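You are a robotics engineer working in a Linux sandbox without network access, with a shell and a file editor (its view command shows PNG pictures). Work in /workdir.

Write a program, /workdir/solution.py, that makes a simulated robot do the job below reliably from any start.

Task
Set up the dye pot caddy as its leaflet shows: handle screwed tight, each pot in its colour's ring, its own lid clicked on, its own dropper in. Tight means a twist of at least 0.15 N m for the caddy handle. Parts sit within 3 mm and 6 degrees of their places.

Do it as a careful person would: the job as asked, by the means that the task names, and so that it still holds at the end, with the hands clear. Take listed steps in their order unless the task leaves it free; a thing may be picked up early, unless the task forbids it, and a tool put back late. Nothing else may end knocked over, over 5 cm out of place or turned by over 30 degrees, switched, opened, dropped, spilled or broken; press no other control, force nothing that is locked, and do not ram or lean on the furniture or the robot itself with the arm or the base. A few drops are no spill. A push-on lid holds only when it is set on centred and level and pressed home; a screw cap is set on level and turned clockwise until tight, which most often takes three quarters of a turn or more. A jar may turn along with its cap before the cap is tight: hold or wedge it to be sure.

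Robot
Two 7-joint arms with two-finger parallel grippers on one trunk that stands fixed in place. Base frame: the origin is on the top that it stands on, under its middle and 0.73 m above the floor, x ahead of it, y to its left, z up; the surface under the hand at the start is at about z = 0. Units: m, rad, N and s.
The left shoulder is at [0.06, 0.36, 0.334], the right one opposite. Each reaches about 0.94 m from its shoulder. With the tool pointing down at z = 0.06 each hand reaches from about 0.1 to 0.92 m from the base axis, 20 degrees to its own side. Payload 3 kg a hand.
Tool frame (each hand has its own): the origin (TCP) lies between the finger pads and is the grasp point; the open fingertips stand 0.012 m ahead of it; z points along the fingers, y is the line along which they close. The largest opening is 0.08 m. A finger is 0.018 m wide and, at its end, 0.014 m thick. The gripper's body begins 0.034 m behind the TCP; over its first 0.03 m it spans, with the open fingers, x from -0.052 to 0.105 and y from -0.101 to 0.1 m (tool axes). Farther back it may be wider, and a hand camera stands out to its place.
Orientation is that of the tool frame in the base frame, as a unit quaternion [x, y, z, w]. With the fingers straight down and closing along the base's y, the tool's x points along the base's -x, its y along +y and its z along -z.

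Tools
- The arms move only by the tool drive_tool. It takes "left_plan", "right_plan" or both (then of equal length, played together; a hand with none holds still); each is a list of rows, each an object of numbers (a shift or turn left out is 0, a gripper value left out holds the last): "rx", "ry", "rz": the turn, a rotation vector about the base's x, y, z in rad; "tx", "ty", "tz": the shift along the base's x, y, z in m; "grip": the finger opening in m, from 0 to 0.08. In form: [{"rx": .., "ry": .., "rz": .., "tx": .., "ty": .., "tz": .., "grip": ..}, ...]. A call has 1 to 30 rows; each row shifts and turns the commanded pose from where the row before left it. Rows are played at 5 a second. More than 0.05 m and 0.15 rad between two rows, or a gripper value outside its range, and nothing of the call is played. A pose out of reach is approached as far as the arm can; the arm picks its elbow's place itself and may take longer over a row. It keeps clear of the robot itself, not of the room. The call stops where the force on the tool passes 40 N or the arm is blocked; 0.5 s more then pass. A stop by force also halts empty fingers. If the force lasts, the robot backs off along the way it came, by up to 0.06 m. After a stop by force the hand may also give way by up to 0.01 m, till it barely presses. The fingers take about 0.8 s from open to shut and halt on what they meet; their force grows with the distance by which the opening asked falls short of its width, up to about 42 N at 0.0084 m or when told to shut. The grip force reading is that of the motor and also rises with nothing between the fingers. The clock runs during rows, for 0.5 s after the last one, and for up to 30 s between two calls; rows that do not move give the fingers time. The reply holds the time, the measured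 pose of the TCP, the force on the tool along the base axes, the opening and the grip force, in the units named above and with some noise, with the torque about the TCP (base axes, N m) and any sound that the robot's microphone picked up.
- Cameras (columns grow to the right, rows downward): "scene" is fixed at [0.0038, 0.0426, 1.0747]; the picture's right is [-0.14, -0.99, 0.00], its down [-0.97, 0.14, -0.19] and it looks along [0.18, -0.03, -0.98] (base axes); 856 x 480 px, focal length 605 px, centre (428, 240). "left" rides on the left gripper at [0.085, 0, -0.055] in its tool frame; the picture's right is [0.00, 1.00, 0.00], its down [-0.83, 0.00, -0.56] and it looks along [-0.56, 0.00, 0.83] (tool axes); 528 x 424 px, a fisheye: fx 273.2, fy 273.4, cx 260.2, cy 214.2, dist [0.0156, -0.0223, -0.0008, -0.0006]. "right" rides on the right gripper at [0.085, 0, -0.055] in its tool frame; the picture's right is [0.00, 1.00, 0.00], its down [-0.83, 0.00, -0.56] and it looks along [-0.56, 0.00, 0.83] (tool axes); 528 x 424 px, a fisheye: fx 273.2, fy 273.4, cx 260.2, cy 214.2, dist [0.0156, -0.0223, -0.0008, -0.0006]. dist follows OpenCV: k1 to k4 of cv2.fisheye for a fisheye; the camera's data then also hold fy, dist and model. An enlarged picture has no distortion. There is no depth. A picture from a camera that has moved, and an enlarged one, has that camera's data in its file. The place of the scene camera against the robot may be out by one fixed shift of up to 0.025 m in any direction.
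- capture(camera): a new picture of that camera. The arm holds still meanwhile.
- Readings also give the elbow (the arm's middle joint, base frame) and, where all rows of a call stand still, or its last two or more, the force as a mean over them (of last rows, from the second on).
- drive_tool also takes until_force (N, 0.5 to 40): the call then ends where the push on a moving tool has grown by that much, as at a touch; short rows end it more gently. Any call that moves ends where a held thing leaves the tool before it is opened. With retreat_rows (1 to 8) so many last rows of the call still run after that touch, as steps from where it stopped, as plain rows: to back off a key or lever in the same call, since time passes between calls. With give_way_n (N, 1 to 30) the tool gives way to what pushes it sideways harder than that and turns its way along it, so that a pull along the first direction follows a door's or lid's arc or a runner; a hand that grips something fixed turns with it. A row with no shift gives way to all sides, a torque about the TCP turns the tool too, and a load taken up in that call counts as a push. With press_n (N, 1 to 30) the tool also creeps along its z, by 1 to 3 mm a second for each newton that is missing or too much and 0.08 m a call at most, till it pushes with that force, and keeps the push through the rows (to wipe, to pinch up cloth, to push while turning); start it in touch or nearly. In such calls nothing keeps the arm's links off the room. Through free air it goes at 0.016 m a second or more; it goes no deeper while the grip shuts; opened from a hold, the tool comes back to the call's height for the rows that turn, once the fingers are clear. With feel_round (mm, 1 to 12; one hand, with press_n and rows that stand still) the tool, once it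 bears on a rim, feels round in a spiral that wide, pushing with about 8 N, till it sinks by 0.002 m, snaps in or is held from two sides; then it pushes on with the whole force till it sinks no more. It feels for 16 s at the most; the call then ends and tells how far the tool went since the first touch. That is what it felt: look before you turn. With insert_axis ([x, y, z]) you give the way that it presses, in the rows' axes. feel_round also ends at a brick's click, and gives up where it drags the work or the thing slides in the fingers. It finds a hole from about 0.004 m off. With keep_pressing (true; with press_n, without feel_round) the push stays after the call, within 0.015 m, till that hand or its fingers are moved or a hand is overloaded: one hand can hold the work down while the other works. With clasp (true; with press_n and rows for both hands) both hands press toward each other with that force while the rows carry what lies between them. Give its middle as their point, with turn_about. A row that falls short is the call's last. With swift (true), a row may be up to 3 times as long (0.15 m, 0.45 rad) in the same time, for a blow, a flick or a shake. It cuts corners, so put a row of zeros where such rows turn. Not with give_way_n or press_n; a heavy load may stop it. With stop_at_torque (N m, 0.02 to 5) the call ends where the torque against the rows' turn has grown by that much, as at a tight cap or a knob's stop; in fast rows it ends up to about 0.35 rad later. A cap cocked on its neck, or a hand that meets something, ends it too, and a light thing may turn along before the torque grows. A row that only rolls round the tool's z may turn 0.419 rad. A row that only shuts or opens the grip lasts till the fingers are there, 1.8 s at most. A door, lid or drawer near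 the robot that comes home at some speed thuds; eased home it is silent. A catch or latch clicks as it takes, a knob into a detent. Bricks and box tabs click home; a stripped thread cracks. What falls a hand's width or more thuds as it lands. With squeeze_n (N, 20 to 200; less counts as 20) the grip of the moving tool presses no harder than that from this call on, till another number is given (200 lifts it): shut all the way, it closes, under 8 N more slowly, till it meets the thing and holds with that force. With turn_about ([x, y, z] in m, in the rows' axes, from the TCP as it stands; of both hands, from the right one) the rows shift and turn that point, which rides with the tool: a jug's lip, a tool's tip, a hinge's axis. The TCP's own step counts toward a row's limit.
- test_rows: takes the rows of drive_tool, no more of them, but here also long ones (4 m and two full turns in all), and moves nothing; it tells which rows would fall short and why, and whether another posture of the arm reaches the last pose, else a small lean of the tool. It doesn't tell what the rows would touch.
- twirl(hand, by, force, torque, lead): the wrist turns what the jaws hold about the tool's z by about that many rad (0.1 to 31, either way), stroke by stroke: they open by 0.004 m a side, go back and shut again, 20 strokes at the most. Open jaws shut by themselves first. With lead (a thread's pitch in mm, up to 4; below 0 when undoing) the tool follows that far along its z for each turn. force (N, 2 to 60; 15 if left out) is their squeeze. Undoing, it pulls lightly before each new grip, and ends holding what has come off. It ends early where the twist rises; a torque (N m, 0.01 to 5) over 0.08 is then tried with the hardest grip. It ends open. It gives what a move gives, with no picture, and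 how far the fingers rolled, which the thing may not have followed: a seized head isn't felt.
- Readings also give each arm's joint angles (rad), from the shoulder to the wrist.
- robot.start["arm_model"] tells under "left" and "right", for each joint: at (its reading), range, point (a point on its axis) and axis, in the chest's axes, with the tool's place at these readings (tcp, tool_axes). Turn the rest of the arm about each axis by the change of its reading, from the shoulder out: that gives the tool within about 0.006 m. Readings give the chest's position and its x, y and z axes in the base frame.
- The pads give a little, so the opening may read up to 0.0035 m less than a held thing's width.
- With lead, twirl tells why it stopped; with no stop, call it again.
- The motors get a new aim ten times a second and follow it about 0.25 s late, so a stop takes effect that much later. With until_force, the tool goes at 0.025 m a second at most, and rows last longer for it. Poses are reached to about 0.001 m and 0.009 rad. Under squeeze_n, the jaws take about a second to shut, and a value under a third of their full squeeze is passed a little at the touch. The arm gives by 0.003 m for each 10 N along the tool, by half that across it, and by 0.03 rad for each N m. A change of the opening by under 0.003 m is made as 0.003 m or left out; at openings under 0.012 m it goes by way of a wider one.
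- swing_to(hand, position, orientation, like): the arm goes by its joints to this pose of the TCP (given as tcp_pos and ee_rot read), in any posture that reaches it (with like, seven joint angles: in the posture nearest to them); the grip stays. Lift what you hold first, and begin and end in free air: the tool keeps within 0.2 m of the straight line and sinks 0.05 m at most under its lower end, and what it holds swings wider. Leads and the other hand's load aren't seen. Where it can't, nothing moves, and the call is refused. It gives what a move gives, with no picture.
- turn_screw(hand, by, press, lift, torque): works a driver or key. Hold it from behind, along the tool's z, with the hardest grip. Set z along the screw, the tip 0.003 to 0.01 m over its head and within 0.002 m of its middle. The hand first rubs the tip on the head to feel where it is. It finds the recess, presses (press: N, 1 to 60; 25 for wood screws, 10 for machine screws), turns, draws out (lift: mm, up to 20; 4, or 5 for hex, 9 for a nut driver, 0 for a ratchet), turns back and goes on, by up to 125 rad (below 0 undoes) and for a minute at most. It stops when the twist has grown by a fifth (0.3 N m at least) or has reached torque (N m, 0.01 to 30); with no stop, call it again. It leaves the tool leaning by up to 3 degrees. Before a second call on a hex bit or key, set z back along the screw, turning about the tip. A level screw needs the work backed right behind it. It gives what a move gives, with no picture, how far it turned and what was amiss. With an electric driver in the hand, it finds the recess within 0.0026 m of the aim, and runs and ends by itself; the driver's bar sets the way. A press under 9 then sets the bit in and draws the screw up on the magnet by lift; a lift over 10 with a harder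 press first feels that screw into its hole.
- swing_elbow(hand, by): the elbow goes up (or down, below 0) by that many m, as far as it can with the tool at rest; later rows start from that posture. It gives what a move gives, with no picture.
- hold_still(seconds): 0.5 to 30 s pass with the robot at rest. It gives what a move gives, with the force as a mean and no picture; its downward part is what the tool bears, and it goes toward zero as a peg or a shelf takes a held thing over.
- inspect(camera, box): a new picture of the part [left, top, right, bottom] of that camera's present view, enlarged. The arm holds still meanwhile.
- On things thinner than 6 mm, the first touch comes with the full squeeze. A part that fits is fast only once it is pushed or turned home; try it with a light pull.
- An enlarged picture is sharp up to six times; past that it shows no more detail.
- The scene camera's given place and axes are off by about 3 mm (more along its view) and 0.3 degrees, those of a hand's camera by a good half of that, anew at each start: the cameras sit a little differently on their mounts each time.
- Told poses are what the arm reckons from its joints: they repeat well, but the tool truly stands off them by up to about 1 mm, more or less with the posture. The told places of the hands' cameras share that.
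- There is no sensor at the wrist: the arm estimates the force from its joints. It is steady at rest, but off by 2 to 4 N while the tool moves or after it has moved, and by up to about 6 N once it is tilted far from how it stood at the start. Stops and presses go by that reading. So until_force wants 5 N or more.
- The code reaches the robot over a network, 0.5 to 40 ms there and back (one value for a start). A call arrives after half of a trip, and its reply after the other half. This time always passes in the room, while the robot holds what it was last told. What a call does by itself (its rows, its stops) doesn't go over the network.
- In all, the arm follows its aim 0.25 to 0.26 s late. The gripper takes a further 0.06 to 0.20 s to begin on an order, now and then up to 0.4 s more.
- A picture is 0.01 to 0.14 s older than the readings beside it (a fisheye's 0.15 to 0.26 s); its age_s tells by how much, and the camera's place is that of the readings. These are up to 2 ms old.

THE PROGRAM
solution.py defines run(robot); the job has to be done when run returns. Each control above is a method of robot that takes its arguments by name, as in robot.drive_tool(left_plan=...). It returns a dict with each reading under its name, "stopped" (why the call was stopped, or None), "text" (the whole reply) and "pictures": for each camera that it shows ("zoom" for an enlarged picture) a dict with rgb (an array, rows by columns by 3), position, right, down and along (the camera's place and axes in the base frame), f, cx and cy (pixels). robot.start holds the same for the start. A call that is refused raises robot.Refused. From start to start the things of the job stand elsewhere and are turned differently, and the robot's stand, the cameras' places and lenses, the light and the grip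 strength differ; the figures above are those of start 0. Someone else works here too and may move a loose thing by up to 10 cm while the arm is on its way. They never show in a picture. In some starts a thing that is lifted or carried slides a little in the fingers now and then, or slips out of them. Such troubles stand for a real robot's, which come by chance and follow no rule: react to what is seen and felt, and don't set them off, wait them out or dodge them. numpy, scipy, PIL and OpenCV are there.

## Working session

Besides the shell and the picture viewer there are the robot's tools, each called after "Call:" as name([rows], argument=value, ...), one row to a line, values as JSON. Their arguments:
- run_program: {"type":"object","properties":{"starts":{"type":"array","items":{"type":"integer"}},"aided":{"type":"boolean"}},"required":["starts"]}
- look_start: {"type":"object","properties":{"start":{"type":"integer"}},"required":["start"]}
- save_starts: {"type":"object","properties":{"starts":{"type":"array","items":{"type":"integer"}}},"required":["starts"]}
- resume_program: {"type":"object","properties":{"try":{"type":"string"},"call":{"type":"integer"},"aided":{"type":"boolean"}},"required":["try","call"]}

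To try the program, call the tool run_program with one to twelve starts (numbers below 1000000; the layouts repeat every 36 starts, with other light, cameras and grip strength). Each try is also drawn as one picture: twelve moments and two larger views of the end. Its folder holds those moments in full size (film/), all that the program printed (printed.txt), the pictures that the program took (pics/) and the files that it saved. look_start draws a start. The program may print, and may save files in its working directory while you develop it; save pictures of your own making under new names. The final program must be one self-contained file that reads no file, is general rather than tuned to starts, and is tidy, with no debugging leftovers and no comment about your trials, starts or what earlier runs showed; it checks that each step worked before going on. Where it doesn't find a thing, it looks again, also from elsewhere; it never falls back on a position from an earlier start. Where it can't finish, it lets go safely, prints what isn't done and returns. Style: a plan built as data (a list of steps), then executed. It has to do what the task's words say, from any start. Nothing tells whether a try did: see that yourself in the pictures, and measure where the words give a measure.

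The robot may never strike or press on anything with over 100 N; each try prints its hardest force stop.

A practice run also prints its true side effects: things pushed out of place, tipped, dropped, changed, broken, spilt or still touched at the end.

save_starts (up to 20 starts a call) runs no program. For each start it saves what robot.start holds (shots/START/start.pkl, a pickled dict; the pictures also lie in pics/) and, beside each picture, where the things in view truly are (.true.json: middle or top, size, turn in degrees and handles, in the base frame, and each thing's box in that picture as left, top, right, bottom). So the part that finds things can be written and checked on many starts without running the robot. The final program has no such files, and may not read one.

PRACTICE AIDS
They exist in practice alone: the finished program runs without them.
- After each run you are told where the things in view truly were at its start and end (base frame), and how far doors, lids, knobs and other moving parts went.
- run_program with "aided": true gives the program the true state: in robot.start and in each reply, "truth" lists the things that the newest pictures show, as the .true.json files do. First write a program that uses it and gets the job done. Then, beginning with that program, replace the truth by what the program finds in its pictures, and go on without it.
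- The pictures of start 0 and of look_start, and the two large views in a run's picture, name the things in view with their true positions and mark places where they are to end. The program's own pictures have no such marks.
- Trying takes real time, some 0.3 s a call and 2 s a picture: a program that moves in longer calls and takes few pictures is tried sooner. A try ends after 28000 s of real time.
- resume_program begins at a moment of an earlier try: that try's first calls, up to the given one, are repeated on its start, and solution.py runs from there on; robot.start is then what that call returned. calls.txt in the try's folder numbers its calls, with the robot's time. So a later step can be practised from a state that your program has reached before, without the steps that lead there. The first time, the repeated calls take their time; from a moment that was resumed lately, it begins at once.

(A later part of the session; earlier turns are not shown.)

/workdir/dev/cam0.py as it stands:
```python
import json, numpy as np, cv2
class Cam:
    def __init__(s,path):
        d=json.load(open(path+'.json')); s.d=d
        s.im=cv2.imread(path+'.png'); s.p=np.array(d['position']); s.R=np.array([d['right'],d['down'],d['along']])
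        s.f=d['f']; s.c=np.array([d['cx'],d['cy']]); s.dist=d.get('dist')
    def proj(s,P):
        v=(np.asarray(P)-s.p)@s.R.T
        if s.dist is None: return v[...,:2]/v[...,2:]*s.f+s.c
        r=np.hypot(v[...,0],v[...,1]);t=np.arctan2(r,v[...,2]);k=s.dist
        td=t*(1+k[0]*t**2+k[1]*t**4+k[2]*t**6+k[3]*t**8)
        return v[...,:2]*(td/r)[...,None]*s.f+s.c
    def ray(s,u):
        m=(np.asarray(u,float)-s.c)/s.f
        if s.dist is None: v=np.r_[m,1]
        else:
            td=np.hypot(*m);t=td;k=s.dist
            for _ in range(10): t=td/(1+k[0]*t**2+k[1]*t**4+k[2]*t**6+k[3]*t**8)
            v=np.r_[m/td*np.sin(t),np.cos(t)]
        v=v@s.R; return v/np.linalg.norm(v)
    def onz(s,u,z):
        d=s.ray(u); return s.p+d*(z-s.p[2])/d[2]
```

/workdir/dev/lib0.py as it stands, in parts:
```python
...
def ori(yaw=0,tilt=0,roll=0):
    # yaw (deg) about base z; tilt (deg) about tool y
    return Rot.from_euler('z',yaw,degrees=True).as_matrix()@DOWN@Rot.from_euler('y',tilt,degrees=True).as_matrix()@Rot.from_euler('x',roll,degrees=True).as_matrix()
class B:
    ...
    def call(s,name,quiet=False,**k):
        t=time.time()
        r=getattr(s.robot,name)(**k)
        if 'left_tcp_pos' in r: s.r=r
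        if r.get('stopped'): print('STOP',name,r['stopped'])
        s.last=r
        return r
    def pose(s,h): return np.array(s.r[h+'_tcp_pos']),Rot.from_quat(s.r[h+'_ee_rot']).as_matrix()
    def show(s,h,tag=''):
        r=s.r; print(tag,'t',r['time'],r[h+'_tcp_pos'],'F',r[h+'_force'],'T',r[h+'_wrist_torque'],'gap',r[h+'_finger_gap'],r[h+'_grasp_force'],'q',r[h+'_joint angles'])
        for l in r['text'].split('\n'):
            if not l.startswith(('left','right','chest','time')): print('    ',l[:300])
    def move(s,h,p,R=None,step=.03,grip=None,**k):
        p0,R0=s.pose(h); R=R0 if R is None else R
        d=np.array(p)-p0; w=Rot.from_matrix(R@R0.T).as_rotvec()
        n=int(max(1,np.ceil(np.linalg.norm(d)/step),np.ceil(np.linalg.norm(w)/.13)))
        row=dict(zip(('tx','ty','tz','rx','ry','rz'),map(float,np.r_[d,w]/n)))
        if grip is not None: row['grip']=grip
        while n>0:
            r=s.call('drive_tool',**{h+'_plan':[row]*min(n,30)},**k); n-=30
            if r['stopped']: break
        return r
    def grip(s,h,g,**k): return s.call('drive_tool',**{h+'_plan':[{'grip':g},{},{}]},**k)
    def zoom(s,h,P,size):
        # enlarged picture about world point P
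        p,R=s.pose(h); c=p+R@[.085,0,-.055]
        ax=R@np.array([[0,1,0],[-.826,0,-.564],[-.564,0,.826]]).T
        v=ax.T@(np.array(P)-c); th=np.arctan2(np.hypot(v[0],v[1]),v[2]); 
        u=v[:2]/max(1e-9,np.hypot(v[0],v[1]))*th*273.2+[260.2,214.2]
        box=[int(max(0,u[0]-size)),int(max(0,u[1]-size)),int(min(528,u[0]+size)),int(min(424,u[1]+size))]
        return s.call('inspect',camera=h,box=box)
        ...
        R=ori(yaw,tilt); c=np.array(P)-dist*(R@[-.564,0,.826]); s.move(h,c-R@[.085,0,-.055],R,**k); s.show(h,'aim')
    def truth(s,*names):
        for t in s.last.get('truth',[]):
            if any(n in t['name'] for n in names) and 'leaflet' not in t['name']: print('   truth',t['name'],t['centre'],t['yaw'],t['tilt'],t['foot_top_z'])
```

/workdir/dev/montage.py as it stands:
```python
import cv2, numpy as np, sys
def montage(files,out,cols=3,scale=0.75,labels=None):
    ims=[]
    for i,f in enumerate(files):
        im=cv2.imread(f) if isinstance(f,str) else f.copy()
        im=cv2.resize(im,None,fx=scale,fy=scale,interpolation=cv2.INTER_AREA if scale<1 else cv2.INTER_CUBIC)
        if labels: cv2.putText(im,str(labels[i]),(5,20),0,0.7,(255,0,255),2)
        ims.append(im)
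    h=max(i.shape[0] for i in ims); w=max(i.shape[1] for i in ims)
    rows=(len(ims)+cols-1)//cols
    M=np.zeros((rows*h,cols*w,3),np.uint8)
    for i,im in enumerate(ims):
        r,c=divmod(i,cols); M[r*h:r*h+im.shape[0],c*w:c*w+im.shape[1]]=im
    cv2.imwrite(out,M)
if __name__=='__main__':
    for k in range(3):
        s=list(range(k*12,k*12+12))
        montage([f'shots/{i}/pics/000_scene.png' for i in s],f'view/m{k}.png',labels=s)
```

Call:
resume_program(try="runs/009_start0", call=32, aided=true)

```text
start 0: the program ran to its end; ended at 157 s after 13 calls; force stops 0; side effects: pots handle is still touched; picture: runs/010_start0/film.png
truly, at the start (base frame, m): pot caddy middle [0.341, -0.159, 0.019], turned 172.0 degrees; dye pot middle [0.242, -0.342, 0.029], turned 66.0 degrees; dropper middle [0.354, 0.223, 0.058], turned -108.0 degrees; dye pot middle [0.174, 0.129, 0.029], turned -117.0 degrees; dropper middle [0.382, 0.314, 0.058], turned -108.0 degrees; dye pot middle [0.158, -0.164, 0.029], turned 115.0 degrees; dropper middle [0.339, 0.177, 0.058], turned -108.0 degrees; dye pot middle [0.328, 0.069, 0.029], turned -75.0 degrees; dropper middle [0.368, 0.271, 0.058], turned -108.0 degrees; caddy handle middle [0.387, -0.393, 0.02], turned 63.0 degrees; pot lid middle [0.133, 0.24, 0.011], turned -135.0 degrees; pot lid middle [0.204, 0.041, 0.011], turned -83.0 degrees; pot lid middle [0.236, 0.373, 0.011], turned -150.0 degrees; pot lid middle [0.111, 0.024, 0.011], turned 32.0 degrees; dye pot caddy leaflet middle [0.576, -0.103, 0.133], turned -90.0 degrees; dropper block middle [0.36, 0.246, 0.02], turned -108.0 degrees
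truly, at the end (base frame, m): pot caddy middle [0.34, -0.16, 0.019], turned 168.0 degrees; dye pot middle [0.242, -0.342, 0.029], turned 66.0 degrees; dropper middle [0.354, 0.223, 0.058], turned -108.0 degrees; dye pot middle [0.174, 0.129, 0.029], turned -117.0 degrees; dropper middle [0.382, 0.314, 0.058], turned -108.0 degrees; dye pot middle [0.158, -0.164, 0.029], turned 115.0 degrees; dropper middle [0.339, 0.177, 0.058], turned -108.0 degrees; dye pot middle [0.328, 0.069, 0.029], turned -75.0 degrees; dropper middle [0.368, 0.271, 0.058], turned -108.0 degrees; caddy handle middle [0.34, -0.16, 0.091], turned 176.0 degrees; pot lid middle [0.133, 0.24, 0.011], turned -135.0 degrees; pot lid middle [0.204, 0.041, 0.011], turned -83.0 degrees; pot lid middle [0.236, 0.373, 0.011], turned -150.0 degrees; pot lid middle [0.111, 0.024, 0.011], turned 32.0 degrees; dye pot caddy leaflet middle [0.576, -0.103, 0.133], turned -90.0 degrees; dropper block middle [0.36, 0.246, 0.02], turned -108.0 degrees
 F [1.2, -2.9, 14.3] T [-0.15, 0.23, 0.54] gap 0.0347 42.0 q [0.185, -0.218, 0.496, 2.89, 0.202, 0.454, -0.063]
   truth pot caddy [0.341, -0.16, 0.019] 168.0 0 [0.0, 0.038]
   truth caddy handle [0.341, -0.16, 0.091] 176.0 0 [0.024, 0.158]
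turn 152.3 t 144.0 [0.3426, -0.1587, 0.1414] F [-0.1, 0.3, 14.5] T [-0.08, 0.22, 0.38] gap 0.0344 42.8 q [0.176, -0.216, 0.504, 2.89, 0.208, 0.45, 0.0]
   truth pot caddy [0.341, -0.16, 0.019] 168.0 0 [0.0, 0.038]
   truth caddy handle [0.341, -0.16, 0.091] 176.0 0 [0.024, 0.158]
turn 155.4 t 145.9 [0.3429, -0.1587, 0.1411] F [-1.2, 0.0, 15.7] T [-0.13, 0.2, 0.52] gap 0.0344 42.2 q [0.169, -0.216, 0.511, 2.889, 0.215, 0.45, 0.049]
   truth pot caddy [0.341, -0.16, 0.019] 168.0 0 [0.0, 0.038]
   truth caddy handle [0.341, -0.16, 0.091] 176.0 0 [0.024, 0.158]
turn 158.4 t 147.8 [0.3433, -0.1587, 0.1409] F [-1.6, 0.4, 16.4] T [-0.25, 0.05, 0.65] gap 0.0344 41.8 q [0.161, -0.215, 0.518, 2.887, 0.215, 0.452, 0.098]
   truth pot caddy [0.341, -0.16, 0.019] 168.0 0 [0.0, 0.038]
   truth caddy handle [0.341, -0.16, 0.091] 176.0 0 [0.024, 0.158]
turn 161.5 t 149.7 [0.3437, -0.1587, 0.1407] F [1.1, -0.8, 16.5] T [-0.27, -0.07, 0.76] gap 0.0344 42.1 q [0.154, -0.213, 0.527, 2.887, 0.218, 0.45, 0.148]
   truth pot caddy [0.341, -0.16, 0.019] 168.0 0 [0.0, 0.038]
   truth caddy handle [0.341, -0.16, 0.091] 176.0 0 [0.024, 0.158]
turn 165.2 t 151.6 [0.3437, -0.159, 0.1404] F [1.5, -0.3, 14.3] T [-0.15, 0.05, 0.7] gap 0.0347 42.6 q [0.143, -0.213, 0.538, 2.887, 0.222, 0.449, 0.211]
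   truth pot caddy [0.341, -0.16, 0.019] 168.0 0 [0.0, 0.038]
   truth caddy handle [0.341, -0.16, 0.091] 176.0 0 [0.024, 0.158]
turn 169.2 t 153.5 [0.344, -0.159, 0.1401] F [6.9, -3.8, 12.7] T [-0.33, 0.07, 0.52] gap 0.0345 42.3 q [0.131, -0.211, 0.55, 2.885, 0.22, 0.45, 0.283]
   truth pot caddy [0.34, -0.16, 0.019] 168.0 0 [0.0, 0.038]
   truth caddy handle [0.34, -0.16, 0.091] 176.0 0 [0.024, 0.158]
turn 172.5 t 155.4 [0.3442, -0.1592, 0.1399] F [6.9, -3.5, 16.1] T [-0.23, 0.3, 0.68] gap 0.0344 42.0 q [0.126, -0.211, 0.553, 2.883, 0.234, 0.452, 0.328]
   truth pot caddy [0.34, -0.16, 0.019] 168.0 0 [0.0, 0.038]
   truth caddy handle [0.34, -0.16, 0.091] 176.0 0 [0.024, 0.158]
turn 176.0 t 157.3 [0.3437, -0.1594, 0.1394] F [3.7, -3.9, 14.2] T [-0.26, 0.12, 0.64] gap 0.0344 42.0 q [0.117, -0.211, 0.564, 2.885, 0.236, 0.45, 0.387]
   truth pot caddy [0.34, -0.16, 0.019] 168.0 0 [0.0, 0.038]
   truth caddy handle [0.34, -0.16, 0.091] 176.0 0 [0.024, 0.158]
```

```bash
cd /workdir; tail -2 runs/010_start0/calls.txt; sed -i 's/        while n>0:\n//' dev/lib0.py; python3 - <<'E'
s=open('/workdir/dev/lib0.py').read()
s=s.replace("""        while n>0:
            r=s.call('drive_tool',**{h+'_plan':[row]*min(n,30)},**k); n-=30
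""","""        rows=[row]*n+([] if k else [{}]*3)
        while rows:
            r=s.call('drive_tool',**{h+'_plan':rows[:30]},**k); rows=rows[30:]
""")
s=s.replace("if r.get('stopped'): print('STOP',name,r['stopped'])","if r.get('stopped'): print('STOP',name,r['stopped'][:150])")
s=s.replace("def truth(s,*names):","def truth(s,*names,near=None):").replace("and 'leaflet' not in t['name']","and 'leaflet' not in t['name'] and (near is None or np.hypot(*(np.array(t['centre'][:2])-near[:2]))<.04)")
s=s.replace("not l.startswith(('left','right','chest','time'))","not l.startswith(('left','right','chest','time','stopped'))")
open('/workdir/dev/lib0.py','w').write(s)
E
cat dev/lib0.py > solution.py; cat >> solution.py <<'E'
def run(robot):
    b=B(robot); h='right'
    b.grip(h,.07); b.show(h,'released'); p,R=b.pose(h)
    b.move(h,p+[0,0,.08])
    P=np.array([.328,.069,.046]); G=np.array([.2977,-.0948,0]); R=ori(-57,-10)
    b.move(h,P+[0,0,.15],ori(0,-10),grip=.075); b.call('capture',camera=h)
    b.move(h,P); b.call('capture',camera=h); b.grip(h,0,squeeze_n=25); b.show(h,'pot grip'); b.truth('dye pot',near=P)
    b.move(h,P+[0,0,.05]); b.move(h,G+[-.02,.03,.1],R);b.move(h,G+[0,0,.085],R); b.call('capture',camera=h); b.show(h,'hover'); b.truth('dye pot',near=G)
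    b.move(h,G+[0,0,.04],until_force=6,step=.005); b.show(h,'pot in'); b.truth('dye pot',near=G)
    b.grip(h,.07); b.truth('dye pot',near=G); b.move(h,G+[-.01,.015,.12]); b.call('capture',camera=h); b.truth('dye pot',near=G)
    # lid
    P=np.array([.111,.024,.0245]); R0=ori(90,0)
    b.move(h,[.25,0,.2],R0,grip=.04); b.show(h)
    r=b.call('test_rows',right_plan=[{'tx':-.139,'ty':.024},{'tz':-.17}]); print(r['text'])
    b.move(h,P+[0,0,.08]); b.show(h); b.call('capture',camera=h)
    b.move(h,P); b.show(h); b.call('capture',camera=h); b.grip(h,0,squeeze_n=200); b.show(h,'lid grip'); b.truth('lid',near=P)
    b.move(h,P+[0,0,.1]);b.truth('lid',near=P); b.move(h,G+[-.06,.09,.12],ori(0,0));  b.move(h,G+[0,0,.11],ori(-57,0)); b.show(h,'hover'); b.call('capture',camera=h); b.zoom(h,G+[0,0,.08],120); b.truth('dye pot','lid',near=G)
    b.move(h,G+[0,0,.06],until_force=6,step=.005); b.show(h,'lid touch'); b.truth('dye pot','lid',near=G)
    for f in (10,15,20,25,30):
        b.call('drive_tool',right_plan=[{}]*5,press_n=f); b.show(h,'press'); b.truth('dye pot','lid',near=G)
    b.grip(h,.04); b.move(h,G+[-.01,.015,.14]); b.call('capture',camera=h); b.zoom(h,G+[0,0,.06],80); b.truth('dye pot','lid',near=G)
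E
```

```text
44 155.4 s drive_tool
45 157.3 s drive_tool
```

Call:
resume_program(try="runs/010_start0", call=45, aided=true)

```text
start 0: the program ran to its end; ended at 213 s after 37 calls; force stops 0; side effects: pots blue is still touched; picture: runs/011_start0/film.png
truly, at the start (base frame, m): pot caddy middle [0.341, -0.159, 0.019], turned 172.0 degrees; dye pot middle [0.242, -0.342, 0.029], turned 66.0 degrees; dropper middle [0.354, 0.223, 0.058], turned -108.0 degrees; dye pot middle [0.174, 0.129, 0.029], turned -117.0 degrees; dropper middle [0.382, 0.314, 0.058], turned -108.0 degrees; dye pot middle [0.158, -0.164, 0.029], turned 115.0 degrees; dropper middle [0.339, 0.177, 0.058], turned -108.0 degrees; dye pot middle [0.328, 0.069, 0.029], turned -75.0 degrees; dropper middle [0.368, 0.271, 0.058], turned -108.0 degrees; caddy handle middle [0.387, -0.393, 0.02], turned 63.0 degrees; pot lid middle [0.133, 0.24, 0.011], turned -135.0 degrees; pot lid middle [0.204, 0.041, 0.011], turned -83.0 degrees; pot lid middle [0.236, 0.373, 0.011], turned -150.0 degrees; pot lid middle [0.111, 0.024, 0.011], turned 32.0 degrees; dye pot caddy leaflet middle [0.576, -0.103, 0.133], turned -90.0 degrees; dropper block middle [0.36, 0.246, 0.02], turned -108.0 degrees
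truly, at the end (base frame, m): pot caddy middle [0.34, -0.16, 0.019], turned 168.0 degrees; dye pot middle [0.242, -0.342, 0.029], turned 66.0 degrees; dropper middle [0.354, 0.223, 0.058], turned -108.0 degrees; dye pot middle [0.174, 0.129, 0.029], turned -117.0 degrees; dropper middle [0.382, 0.314, 0.058], turned -108.0 degrees; dye pot middle [0.158, -0.164, 0.029], turned 115.0 degrees; dropper middle [0.341, 0.18, 0.058], turned -107.0 degrees; dye pot middle [0.287, -0.081, 0.115], turned -133.0 degrees; dropper middle [0.368, 0.271, 0.058], turned -108.0 degrees; caddy handle middle [0.34, -0.16, 0.091], turned 176.0 degrees; pot lid middle [0.133, 0.24, 0.011], turned -135.0 degrees; pot lid middle [0.204, 0.041, 0.011], turned -83.0 degrees; pot lid middle [0.236, 0.373, 0.011], turned -150.0 degrees; pot lid middle [0.111, 0.024, 0.011], turned 32.0 degrees; dye pot caddy leaflet middle [0.576, -0.103, 0.133], turned -90.0 degrees; dropper block middle [0.36, 0.246, 0.02], turned -108.0 degrees
-134.0 0 [0.008, 0.066]
 t 184.3 [0.2495, 0.0002, 0.1996] F [0.8, 2.2, -0.8] T [-0.07, 0.05, 0.06] gap 0.0395 0.1 q [2.859, 0.976, -1.754, 2.585, 1.087, 1.164, -1.251]
right hand would fall short: row 1, 2 (row 1: the arm would meet the robot's body; short by 0.132 m and 0.0 rad; no clear posture reaches the last pose from here; it does with the tool turned by [-0.524, 0.0, 0.0] rad about the base axes)
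 t 185.0 [0.24, 0.0019, 0.1934] F [1.5, 3.0, 0.4] T [-0.26, 0.24, -0.03] gap 0.0395 0.1 q [2.859, 1.086, -1.733, 2.587, 1.169, 1.243, -1.272]
 t 185.8 [0.2399, 0.0018, 0.1934] F [1.6, 3.3, 0.3] T [-0.28, 0.24, -0.04] gap 0.0395 0.1 q [2.859, 1.086, -1.735, 2.587, 1.168, 1.243, -1.272]
lid grip t 187.3 [0.2399, 0.0018, 0.1934] F [1.6, 3.2, 0.3] T [-0.29, 0.25, -0.03] gap 0.0 32.5 q [2.859, 1.086, -1.735, 2.587, 1.168, 1.243, -1.272]
   truth pot lid [0.111, 0.024, 0.011] 32.0 0 [0.0, 0.022]
   truth pot lid [0.111, 0.024, 0.011] 32.0 0 [0.0, 0.022]
hover t 194.4 [0.2974, -0.0947, 0.1097] F [0.4, 2.2, -1.7] T [-0.25, 0.14, 0.2] gap 0.0 32.7 q [2.618, 1.028, -1.515, 2.735, 1.379, 1.059, 0.944]
   truth dye pot [0.297, -0.095, 0.037] -134.0 0 [0.008, 0.066]
lid touch t 196.9 [0.298, -0.0946, 0.0596] F [0.8, 1.7, 1.0] T [-0.06, 0.1, 0.24] gap 0.0 32.9 q [2.456, 0.911, -1.292, 2.698, 1.475, 0.871, 0.885]
   truth dye pot [0.297, -0.095, 0.037] -134.0 0 [0.008, 0.066]
press t 198.4 [0.2974, -0.0957, 0.0507] F [1.0, 2.5, 1.4] T [-0.26, 0.22, 0.23] gap 0.0 32.3 q [2.423, 0.901, -1.25, 2.691, 1.497, 0.843, 0.867]
   truth dye pot [0.298, -0.095, 0.037] -134.0 0 [0.008, 0.066]
press t 199.9 [0.2981, -0.0954, 0.0498] F [-0.1, 1.8, 17.7] T [-0.29, 0.08, 0.21] gap 0.0 32.5 q [2.416, 0.888, -1.241, 2.69, 1.497, 0.826, 0.869]
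   truth dye pot [0.298, -0.095, 0.037] -134.0 0 [0.008, 0.066]
press t 201.4 [0.2982, -0.0953, 0.0497] F [-0.2, 1.9, 20.3] T [-0.28, 0.08, 0.22] gap 0.0 32.5 q [2.414, 0.888, -1.241, 2.69, 1.497, 0.824, 0.867]
   truth dye pot [0.298, -0.095, 0.037] -134.0 0 [0.008, 0.066]
press t 202.9 [0.2986, -0.0951, 0.0496] F [-1.4, 1.6, 24.1] T [-0.28, 0.06, 0.21] gap 0.0 32.0 q [2.412, 0.887, -1.239, 2.688, 1.499, 0.822, 0.867]
   truth dye pot [0.298, -0.095, 0.037] -134.0 0 [0.008, 0.066]
press t 204.4 [0.2988, -0.0948, 0.0495] F [-2.5, 1.5, 30.2] T [-0.27, 0.05, 0.21] gap 0.0 32.2 q [2.41, 0.887, -1.237, 2.688, 1.499, 0.82, 0.867]
   truth dye pot [0.298, -0.095, 0.037] -134.0 0 [0.008, 0.066]
   truth dye pot [0.287, -0.081, 0.115] -133.0 2 [0.084, 0.145]
```

```bash
cd /workdir; head -14 runs/011_start0/printed.txt | cut -c1-200; python3 - <<'E'
import sys,glob; sys.path.insert(0,'dev')
from montage import *
f=[x for x in sorted(glob.glob('runs/011_start0/pics/*.png')) if '000_' not in x][:5]+sorted(glob.glob('runs/011_start0/film/*.png'))[3:9:2]
print(f)
montage([cv2.resize(cv2.imread(x),None,fx=.62,fy=.62) if 'film' in x else x for x in f],'view/a.png',cols=4,scale=.9,labels=[x.split('/')[-1][:3] for x in f])
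E
```

```text
released t 159.2 [0.3437, -0.1596, 0.1394] F [0.9, 1.5, 0.1] T [-0.12, 0.15, 0.14] gap 0.0705 0.0 q [0.119, -0.213, 0.562, 2.885, 0.237, 0.452, 0.386]
pot grip t 168.3 [0.3274, 0.0688, 0.0456] F [2.1, 2.3, 0.0] T [-0.13, 0.25, 0.1] gap 0.0496 24.3 q [0.368, 0.536, 0.572, 2.318, -1.073, 0.466, 1.857]
   truth dye pot [0.328, 0.069, 0.029] -75.0 0 [0.0, 0.058]
hover t 174.5 [0.2972, -0.0947, 0.0851] F [1.0, 2.7, 1.1] T [-0.23, 0.18, 0.1] gap 0.0496 24.3 q [2.239, 0.215, -1.253, 2.824, 0.122, 0.321, 1.862]
   truth dye pot [0.298, -0.096, 0.069] -132.0 0 [0.039, 0.098]
STOP drive_tool stopped in row 6 (right hand): the force on the tool changed by as much as was asked; the commanded pose now lies on the row's line, as far along as t
pot in t 176.3 [0.2979, -0.0934, 0.0656] F [-0.2, 2.8, 1.5] T [0.18, 0.18, 0.06] gap 0.0495 24.4 q [2.026, 0.286, -0.991, 2.803, 0.311, 0.267, 1.735]
   truth dye pot [0.299, -0.095, 0.049] -133.0 2 [0.019, 0.08]
   truth dye pot [0.297, -0.095, 0.037] -134.0 0 [0.008, 0.066]
   truth dye pot [0.297, -0.095, 0.037] -134.0 0 [0.008, 0.066]
 t 184.3 [0.2495, 0.0002, 0.1996] F [0.8, 2.2, -0.8] T [-0.07, 0.05, 0.06] gap 0.0395 0.1 q [2.859, 0.976, -1.754, 2.585, 1.087, 1.164, -1.251]
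right hand would fall short: row 1, 2 (row 1: the arm would meet the robot's body; short by 0.132 m and 0.0 rad; no clear posture reaches the last pose from here; it does with the tool turned by [-0.5
 t 185.0 [0.24, 0.0019, 0.1934] F [1.5, 3.0, 0.4] T [-0.26, 0.24, -0.03] gap 0.0395 0.1 q [2.859, 1.086, -1.733, 2.587, 1.169, 1.243, -1.272]
 t 185.8 [0.2399, 0.0018, 0.1934] F [1.6, 3.3, 0.3] T [-0.28, 0.24, -0.04] gap 0.0395 0.1 q [2.859, 1.086, -1.735, 2.587, 1.168, 1.243, -1.272]
['runs/011_start0/pics/065_right.png', 'runs/011_start0/pics/067_right.png', 'runs/011_start0/pics/073_right.png', 'runs/011_start0/pics/078_right.png', 'runs/011_start0/pics/082_right.png', 'runs/011_start0/film/03_150s.png', 'runs/011_start0/film/05_168s.png', 'runs/011_start0/film/07_187s.png']
```

View /workdir/view/a.png

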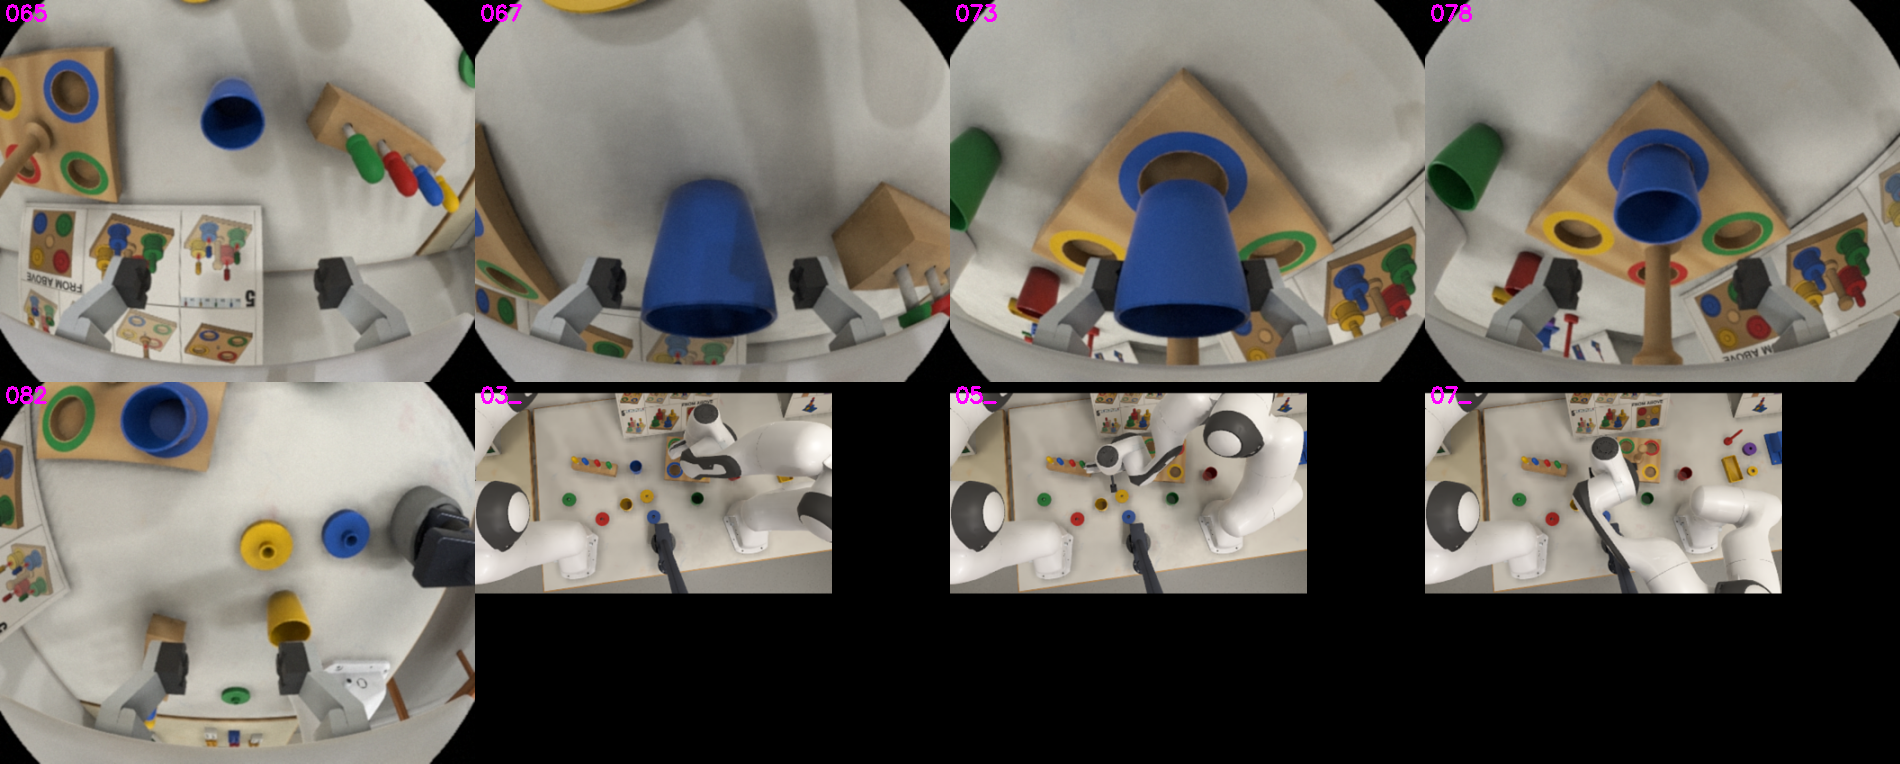

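```bash
cd /workdir
cat > dev/kin0.py <<'E'
QLO=np.array([-2.862,-1.727,-2.862,.105,-2.862,-.575,-3.647]); QHI=np.array([2.862,1.727,2.862,3.036,2.862,3.124,2.076])
SH=np.array([.06,-.36,.334]); UP=np.array([.0825,0,.316]); FO=np.array([-.0825,0,.384]); TI=np.array([-.088,0,.207]); MIR={'right':np.array([1.,1,1]),'left':np.array([1.,-1,1])}
def rz(a):
    a=np.asarray(a,float);c,s,o=np.cos(a),np.sin(a),np.zeros_like(a); return np.stack([c,-s,o,s,c,o,o,o,o+1],-1).reshape(a.shape+(3,3))
def ry(a):
    a=np.asarray(a,float);c,s,o=np.cos(a),np.sin(a),np.zeros_like(a); return np.stack([c,o,s,o,o+1,o,-s,o,c],-1).reshape(a.shape+(3,3))
def fk(h,q):
    q=np.asarray(q);R3=rz(q[...,0])@ry(q[...,1])@rz(q[...,2]);R4=R3@ry(q[...,3]);R6=R4@rz(q[...,4])@ry(q[...,5]);m=MIR[h]
    return (SH+R3@UP+R4@FO+R6@TI)*m,R6@rz(q[...,6])*m*m[:,None]
def ik(h,p,R,q7=np.arange(-3.6,2.05,.04)):
    m=MIR[h];p=np.asarray(p)*m;R=R*m*m[:,None]
    R6=R@rz(-q7);v=p-R6@TI-SH;L1,L2=np.linalg.norm(UP),np.linalg.norm(FO)
    with np.errstate(invalid='ignore'):
        q4=np.arctan2(.0825,.316)+np.arctan2(.0825,.384)+np.arccos(((v**2).sum(-1)-L1**2-L2**2)/(2*L1*L2))
        v4=ry(-q4)@UP+FO;v6=np.einsum('nji,nj->ni',R6,v);out=[]
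        for s in(1,-1):
            q6=np.arctan2(-v6[:,0],v6[:,2])+s*np.arccos(v4[:,2]/np.hypot(v6[:,0],v6[:,2]));q6=(q6+1.8)%(2*np.pi)-1.8
            u=np.einsum('nij,nj->ni',ry(q6),v6);q5=np.arctan2(u[:,1],-u[:,0])
            R3=R6@ry(-q6)@rz(-q5)@ry(-q4)
            for t in(1,-1):
                out.append(np.c_[np.arctan2(t*R3[:,1,2],t*R3[:,0,2]),t*np.arccos(np.clip(R3[:,2,2],-1,1)),np.arctan2(t*R3[:,2,1],-t*R3[:,2,0]),q4,q5,q6,q7])
        Q=np.concatenate(out); return Q[((Q>QLO+.03)&(Q<QHI-.03)).all(1)]
def swing(b,h,p,R,ref=None):
    Q=ik(h,p,R)
    if not len(Q): print('no ik'); return
    ref=np.array([.3,0,0,2.4,0,.8,Q[:,6].mean()]) if ref is None else ref
    q=Q[np.argmin((((Q-ref)*[1,1,1,1,1,1,.2])**2).sum(1))]; t=time.time(); t0=b.r['time']
    try: b.call('swing_to',hand=h,position=list(map(float,p)),orientation=list(map(float,Rot.from_matrix(R).as_quat())),like=list(map(float,q)))
    except b.robot.Refused as e: print('REFUSED',p,e); return
    print('swing',np.round(p,3),'want',q.round(2),'dq',(np.array(b.r[h+'_joint angles'])-q).round(2),'dp',((b.pose(h)[0]-p)*1e3).round(1),'real %.1f sim %.1f'%(time.time()-t,b.r['time']-t0))
E
cat dev/lib0.py dev/kin0.py > /tmp/t.py; cat >> /tmp/t.py <<'E'
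import re,glob
err=[]
for f in glob.glob('runs/0*/printed.txt'):
    for l in open(f):
        m=re.search(r't [\d.]+ (\[.*?\]) F .* q (\[.*?\])',l)
        if m:
            p,q=eval(m[1]),np.array(eval(m[2])); h='left' if p[1]>.3 else 'right'
            P,R=fk(h,q); err.append(P-p)
            Q=ik(h,P,R,q[6:]); 
            if len(Q) and np.abs(Q-q).max(1).min()>1e-6: print('ik mismatch',q,Q)
err=np.array(err); print(len(err),err.mean(0),err.std(0),np.abs(err).max(0))
E
python3 /tmp/t.py
cat dev/lib0.py dev/kin0.py > solution.py; cat >> solution.py <<'E'
def run(robot):
    b=B(robot); h='right'
    b.call('drive_tool',left_plan=[{'tz':.025}]*5,right_plan=[{'tz':.025}]*5)
    p,R=fk('left',[-.9,-.3,0,2.0,0,1.44,0]); swing(b,'left',p,R,np.array([-.9,-.3,0,2.0,0,1.44,0]))
    swing(b,h,np.array([.35,-.05,.35]),ori(0,0)); b.call('capture',camera=h)
    swing(b,h,np.array([.30,-.0,.35]),ori(0,40)); b.call('capture',camera=h); b.zoom(h,[0,0,.1],110)
    swing(b,h,np.array([.35,.0,.30]),ori(150,-20)); b.call('capture',camera=h)
    swing(b,h,np.array([.28,.15,.30]),ori(120,-20)); b.call('capture',camera=h); b.zoom(h,[.06,.36,.15],150)
    swing(b,h,np.array([.25,-.1,.22]),ori(130,-10)); b.call('capture',camera=h); b.zoom(h,[0,0,.1],130)
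    swing(b,h,np.array([.40,-.1,.35]),ori(0,0))
    swing(b,h,np.array([.45,-.45,.35]),ori(0,0)); b.call('capture',camera=h)
    swing(b,h,np.array([.30,-.05,.40]),ori(0,0))
    swing(b,'left',np.array([.4,.35,.4]),ori(0,0))
    swing(b,h,np.array([.45,-.45,.35]),ori(0,0))
    swing(b,'left',np.array([.15,.1,.22]),ori(-110,-15)); b.call('capture',camera='left'); b.zoom('left',[0,0,.1],150)
    swing(b,'left',np.array([.4,.2,.4]),ori(0,0))
    print('room tests')
    swing(b,h,np.array([.85,-.45,.35]),ori(0,0))
E
```

```text
ik mismatch [ 2.859  0.976 -1.754  2.585  1.087  1.164 -1.251] [[-0.28259265 -0.976       1.38759265  2.585       1.087       1.164
  -1.251     ]]
ik mismatch [ 2.859  1.086 -1.733  2.587  1.169  1.243 -1.272] [[-0.28259265 -1.086       1.40859265  2.587       1.169       1.243
  -1.272     ]]
ik mismatch [ 2.859  1.086 -1.735  2.587  1.168  1.243 -1.272] [[-0.28259265 -1.086       1.40659265  2.587       1.168       1.243
  -1.272     ]]
ik mismatch [ 2.859  1.086 -1.735  2.587  1.168  1.243 -1.272] [[-0.28259265 -1.086       1.40659265  2.587       1.168       1.243
  -1.272     ]]
55 [-7.42879108e-05  3.02829374e-05 -3.04941857e-05] [0.00035047 0.00028948 0.00025545] [0.00101517 0.00081909 0.00072324]
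```

```bash
cd /workdir; python3 - <<'E'
s=open('solution.py').read()
s=s.replace("    swing(b,h,np.array([.85,-.45,.35]),ori(0,0))\n","    swing(b,h,np.array([.50,-.44,.08]),ori(0,0))\n    swing(b,h,np.array([.50,-.44,.03]),ori(0,0))\n    swing(b,h,np.array([.50,-.44,.010]),ori(0,0)); b.show(h)\n    swing(b,h,np.array([.50,-.44,.35]),ori(0,0))\n    swing(b,h,np.array([.55,-.1,.35]),ori(0,0))\n    swing(b,h,np.array([.56,-.1,.19]),ori(0,0)); b.show(h)\n")
open('solution.py','w').write(s)
E
```

```text
(no output)
```

Call:
run_program(starts=[0], aided=true)

```text
start 0: the program ran to its end; ended at 42 s after 30 calls; force stops 1, the hardest at 40 N; side effects: none; picture: runs/012_start0/film.png
truly, at the start (base frame, m): pot caddy middle [0.341, -0.159, 0.019], turned 172.0 degrees; dye pot middle [0.242, -0.342, 0.029], turned 66.0 degrees; dropper middle [0.354, 0.223, 0.058], turned -108.0 degrees; dye pot middle [0.174, 0.129, 0.029], turned -117.0 degrees; dropper middle [0.382, 0.314, 0.058], turned -108.0 degrees; dye pot middle [0.158, -0.164, 0.029], turned 115.0 degrees; dropper middle [0.339, 0.177, 0.058], turned -108.0 degrees; dye pot middle [0.328, 0.069, 0.029], turned -75.0 degrees; dropper middle [0.368, 0.271, 0.058], turned -108.0 degrees; caddy handle middle [0.387, -0.393, 0.02], turned 63.0 degrees; pot lid middle [0.133, 0.24, 0.011], turned -135.0 degrees; pot lid middle [0.204, 0.041, 0.011], turned -83.0 degrees; pot lid middle [0.236, 0.373, 0.011], turned -150.0 degrees; pot lid middle [0.111, 0.024, 0.011], turned 32.0 degrees; dye pot caddy leaflet middle [0.576, -0.103, 0.133], turned -90.0 degrees; dropper block middle [0.36, 0.246, 0.02], turned -108.0 degrees
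truly, at the end (base frame, m): pot caddy middle [0.341, -0.159, 0.019], turned 172.0 degrees; dye pot middle [0.242, -0.342, 0.029], turned 66.0 degrees; dropper middle [0.354, 0.223, 0.058], turned -108.0 degrees; dye pot middle [0.174, 0.129, 0.029], turned -117.0 degrees; dropper middle [0.382, 0.314, 0.058], turned -108.0 degrees; dye pot middle [0.158, -0.164, 0.029], turned 115.0 degrees; dropper middle [0.339, 0.177, 0.058], turned -108.0 degrees; dye pot middle [0.328, 0.069, 0.029], turned -75.0 degrees; dropper middle [0.368, 0.271, 0.058], turned -108.0 degrees; caddy handle middle [0.387, -0.393, 0.02], turned 63.0 degrees; pot lid middle [0.133, 0.24, 0.011], turned -135.0 degrees; pot lid middle [0.204, 0.041, 0.011], turned -83.0 degrees; pot lid middle [0.236, 0.373, 0.011], turned -150.0 degrees; pot lid middle [0.111, 0.024, 0.011], turned 32.0 degrees; dye pot caddy leaflet middle [0.576, -0.103, 0.133], turned -90.0 degrees; dropper block middle [0.36, 0.246, 0.02], turned -108.0 degrees
[ 0.01 -0.   -0.01  0.   -0.   -0.    0.  ] dp [0.4 0.3 0.5] real 2.0 sim 1.8
swing [ 0.4  -0.1   0.35] want [ 0.49 -0.38  0.15  2.42  0.06  1.1   0.6 ] dq [-0.02  0.    0.02 -0.    0.01  0.   -0.01] dp [ 0.3  0.  -0.7] real 3.4 sim 3.8
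swing [ 0.45 -0.45  0.35] want [ 0.04 -0.48 -0.25  2.5  -0.13  1.12 -0.12] dq [-0.01 -0.    0.01  0.    0.   -0.    0.  ] dp [-0.1  0.9  0. ] real 3.1 sim 2.4
swing [ 0.3  -0.05  0.4 ] want [ 0.64 -0.54  0.23  2.41  0.12  1.26  0.8 ] dq [ 0.02 -0.   -0.02  0.   -0.   -0.01  0.01] dp [ 0.  -0.1  0.3] real 2.3 sim 2.7
swing [0.4  0.35 0.4 ] want [ 0.13 -0.7  -0.08  2.54 -0.05  1.3   0.08] dq [-0.01  0.    0.01 -0.    0.01  0.   -0.  ] dp [ 0.6 -1.  -0.7] real 3.2 sim 2.3
swing [ 0.45 -0.45  0.35] want [ 0.04 -0.48 -0.25  2.5  -0.13  1.12 -0.12] dq [-0.01  0.    0.01 -0.    0.    0.   -0.  ] dp [0.5 0.6 0.1] real 2.6 sim 2.7
no ik
swing [0.4 0.2 0.4] want [ 0.35 -0.58  0.08  2.45  0.04  1.27  0.4 ] dq [-0.01  0.    0.01 -0.    0.01  0.   -0.  ] dp [ 0.2 -0.6 -0.6] real 1.2 sim 1.3
room tests
swing [ 0.5  -0.44  0.08] want [ 0.04  0.24 -0.19  2.57  0.14  0.34 -0.28] dq [-0.01 -0.    0.01  0.   -0.01  0.    0.01] dp [-0.2  1.1  0.3] real 2.3 sim 1.8
swing [ 0.5  -0.44  0.03] want [-0.04  0.4  -0.11  2.53  0.19  0.22 -0.32] dq [ 0.01  0.   -0.01 -0.    0.02  0.   -0.01] dp [0.1 0.4 0.1] real 0.9 sim 1.0
STOP swing_to stopped (right hand): the force on the tool passed its limit at 40 N (the readings are from after the stop); the commanded pose is now the measured on
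swing [ 0.5  -0.44  0.01] want [-0.07  0.46 -0.07  2.51  0.19  0.17 -0.32] dq [ 0.03 -0.01 -0.02 -0.    0.03  0.01 -0.02] dp [0.7 0.2 2.5] real 1.0 sim 1.0
 t 35.0 [0.5007, -0.4398, 0.0125] F [0.5, 2.8, 0.6] T [-0.15, 0.11, 0.07] gap 0.08 0.1 q [-0.044, 0.452, -0.093, 2.513, 0.222, 0.185, -0.344]
     stops so far: 1, the hardest at 40 N
swing [ 0.5  -0.44  0.35] want [ 0.04 -0.32 -0.21  2.36 -0.07  1.1  -0.12] dq [-0.05  0.    0.04  0.    0.02 -0.   -0.01] dp [0.2 0.8 0.3] real 1.9 sim 2.0
swing [ 0.55 -0.1   0.35] want [ 1.38  0.01 -0.9   2.01  0.01  1.12  0.48] dq [-0.26 -0.    0.26 -0.   -0.    0.01  0.  ] dp [ 0.1 -0.6 -0.1] real 4.0 sim 3.5
swing [ 0.56 -0.1   0.19] want [ 0.48  0.23  0.    2.16 -0.    0.75  0.48] dq [ 0. -0. -0.  0.  0. -0. -0.] dp [-0.2 -0.7 -0.1] real 1.7 sim 1.7
 t 42.2 [0.5598, -0.1007, 0.1899] F [-0.1, 1.2, -0.1] T [0.01, 0.14, -0.07] gap 0.08 0.0 q [0.48, 0.234, -0.002, 2.162, 0.002, 0.745, 0.478]
     stops so far: 1, the hardest at 40 N
```

```bash
cd /workdir; head -7 runs/012_start0/printed.txt | cut -c1-200; python3 - <<'E'
import sys,glob; sys.path.insert(0,'dev')
from montage import *
f=[x for x in sorted(glob.glob('runs/012_start0/pics/*.png')) if '000_' not in x]
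print(f)
montage(f,'view/a.png',cols=4,scale=.9,labels=[x.split('/')[-1][:3] for x in f])
E
```

```text
swing [0.349 0.724 0.486] want [-0.9  -0.3  -0.    2.   -0.    1.44  0.  ] dq [ 0.04 -0.   -0.03  0.   -0.01 -0.    0.01] dp [ 0.7 -0.6 -0. ] real 2.3 sim 3.0
swing [ 0.35 -0.05  0.35] want [ 0.64 -0.39  0.17  2.43  0.07  1.1   0.76] dq [-0.01 -0.    0.01  0.    0.   -0.    0.  ] dp [-0.4 -0.3 -0.5] real 1.7 sim 2.1
swing [ 0.3  -0.    0.35] want [ 0.21 -0.07  0.54  2.1   0.49  1.65  0.64] dq [ 0.03  0.   -0.02 -0.   -0.    0.    0.  ] dp [ 0.  -0.2 -0.1] real 1.0 sim 1.4
swing [0.35 0.   0.3 ] want [ 0.46 -0.17  0.31  2.34  0.43  1.11 -2.08] dq [-0.01 -0.    0.01 -0.    0.    0.   -0.  ] dp [-0.1  0.1  0.2] real 4.0 sim 4.4
swing [0.28 0.15 0.3 ] want [ 0.78 -0.02  0.32  2.24  0.43  0.77 -1.28] dq [-0.21 -0.    0.21  0.    0.01 -0.   -0.01] dp [-0.2  0.1 -0.4] real 1.7 sim 1.8
swing [ 0.25 -0.1   0.22] want [ 0.78 -0.55  0.12  2.93  0.35  0.76 -1.64] dq [ 0.01 -0.   -0.01  0.   -0.   -0.    0.  ] dp [0.4 0.3 0.5] real 2.0 sim 1.8
swing [ 0.4  -0.1   0.35] want [ 0.49 -0.38  0.15  2.42  0.06  1.1   0.6 ] dq [-0.02  0.    0.02 -0.    0.01  0.   -0.01] dp [ 0.3  0.  -0.7] real 3.4 sim 3.8
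['runs/012_start0/pics/005_right.png', 'runs/012_start0/pics/007_right.png', 'runs/012_start0/pics/008_zoom.png', 'runs/012_start0/pics/011_right.png', 'runs/012_start0/pics/013_right.png', 'runs/012_start0/pics/014_zoom.png', 'runs/012_start0/pics/016_right.png', 'runs/012_start0/pics/017_zoom.png', 'runs/012_start0/pics/021_right.png', 'runs/012_start0/pics/026_left.png', 'runs/012_start0/pics/027_zoom.png']
```

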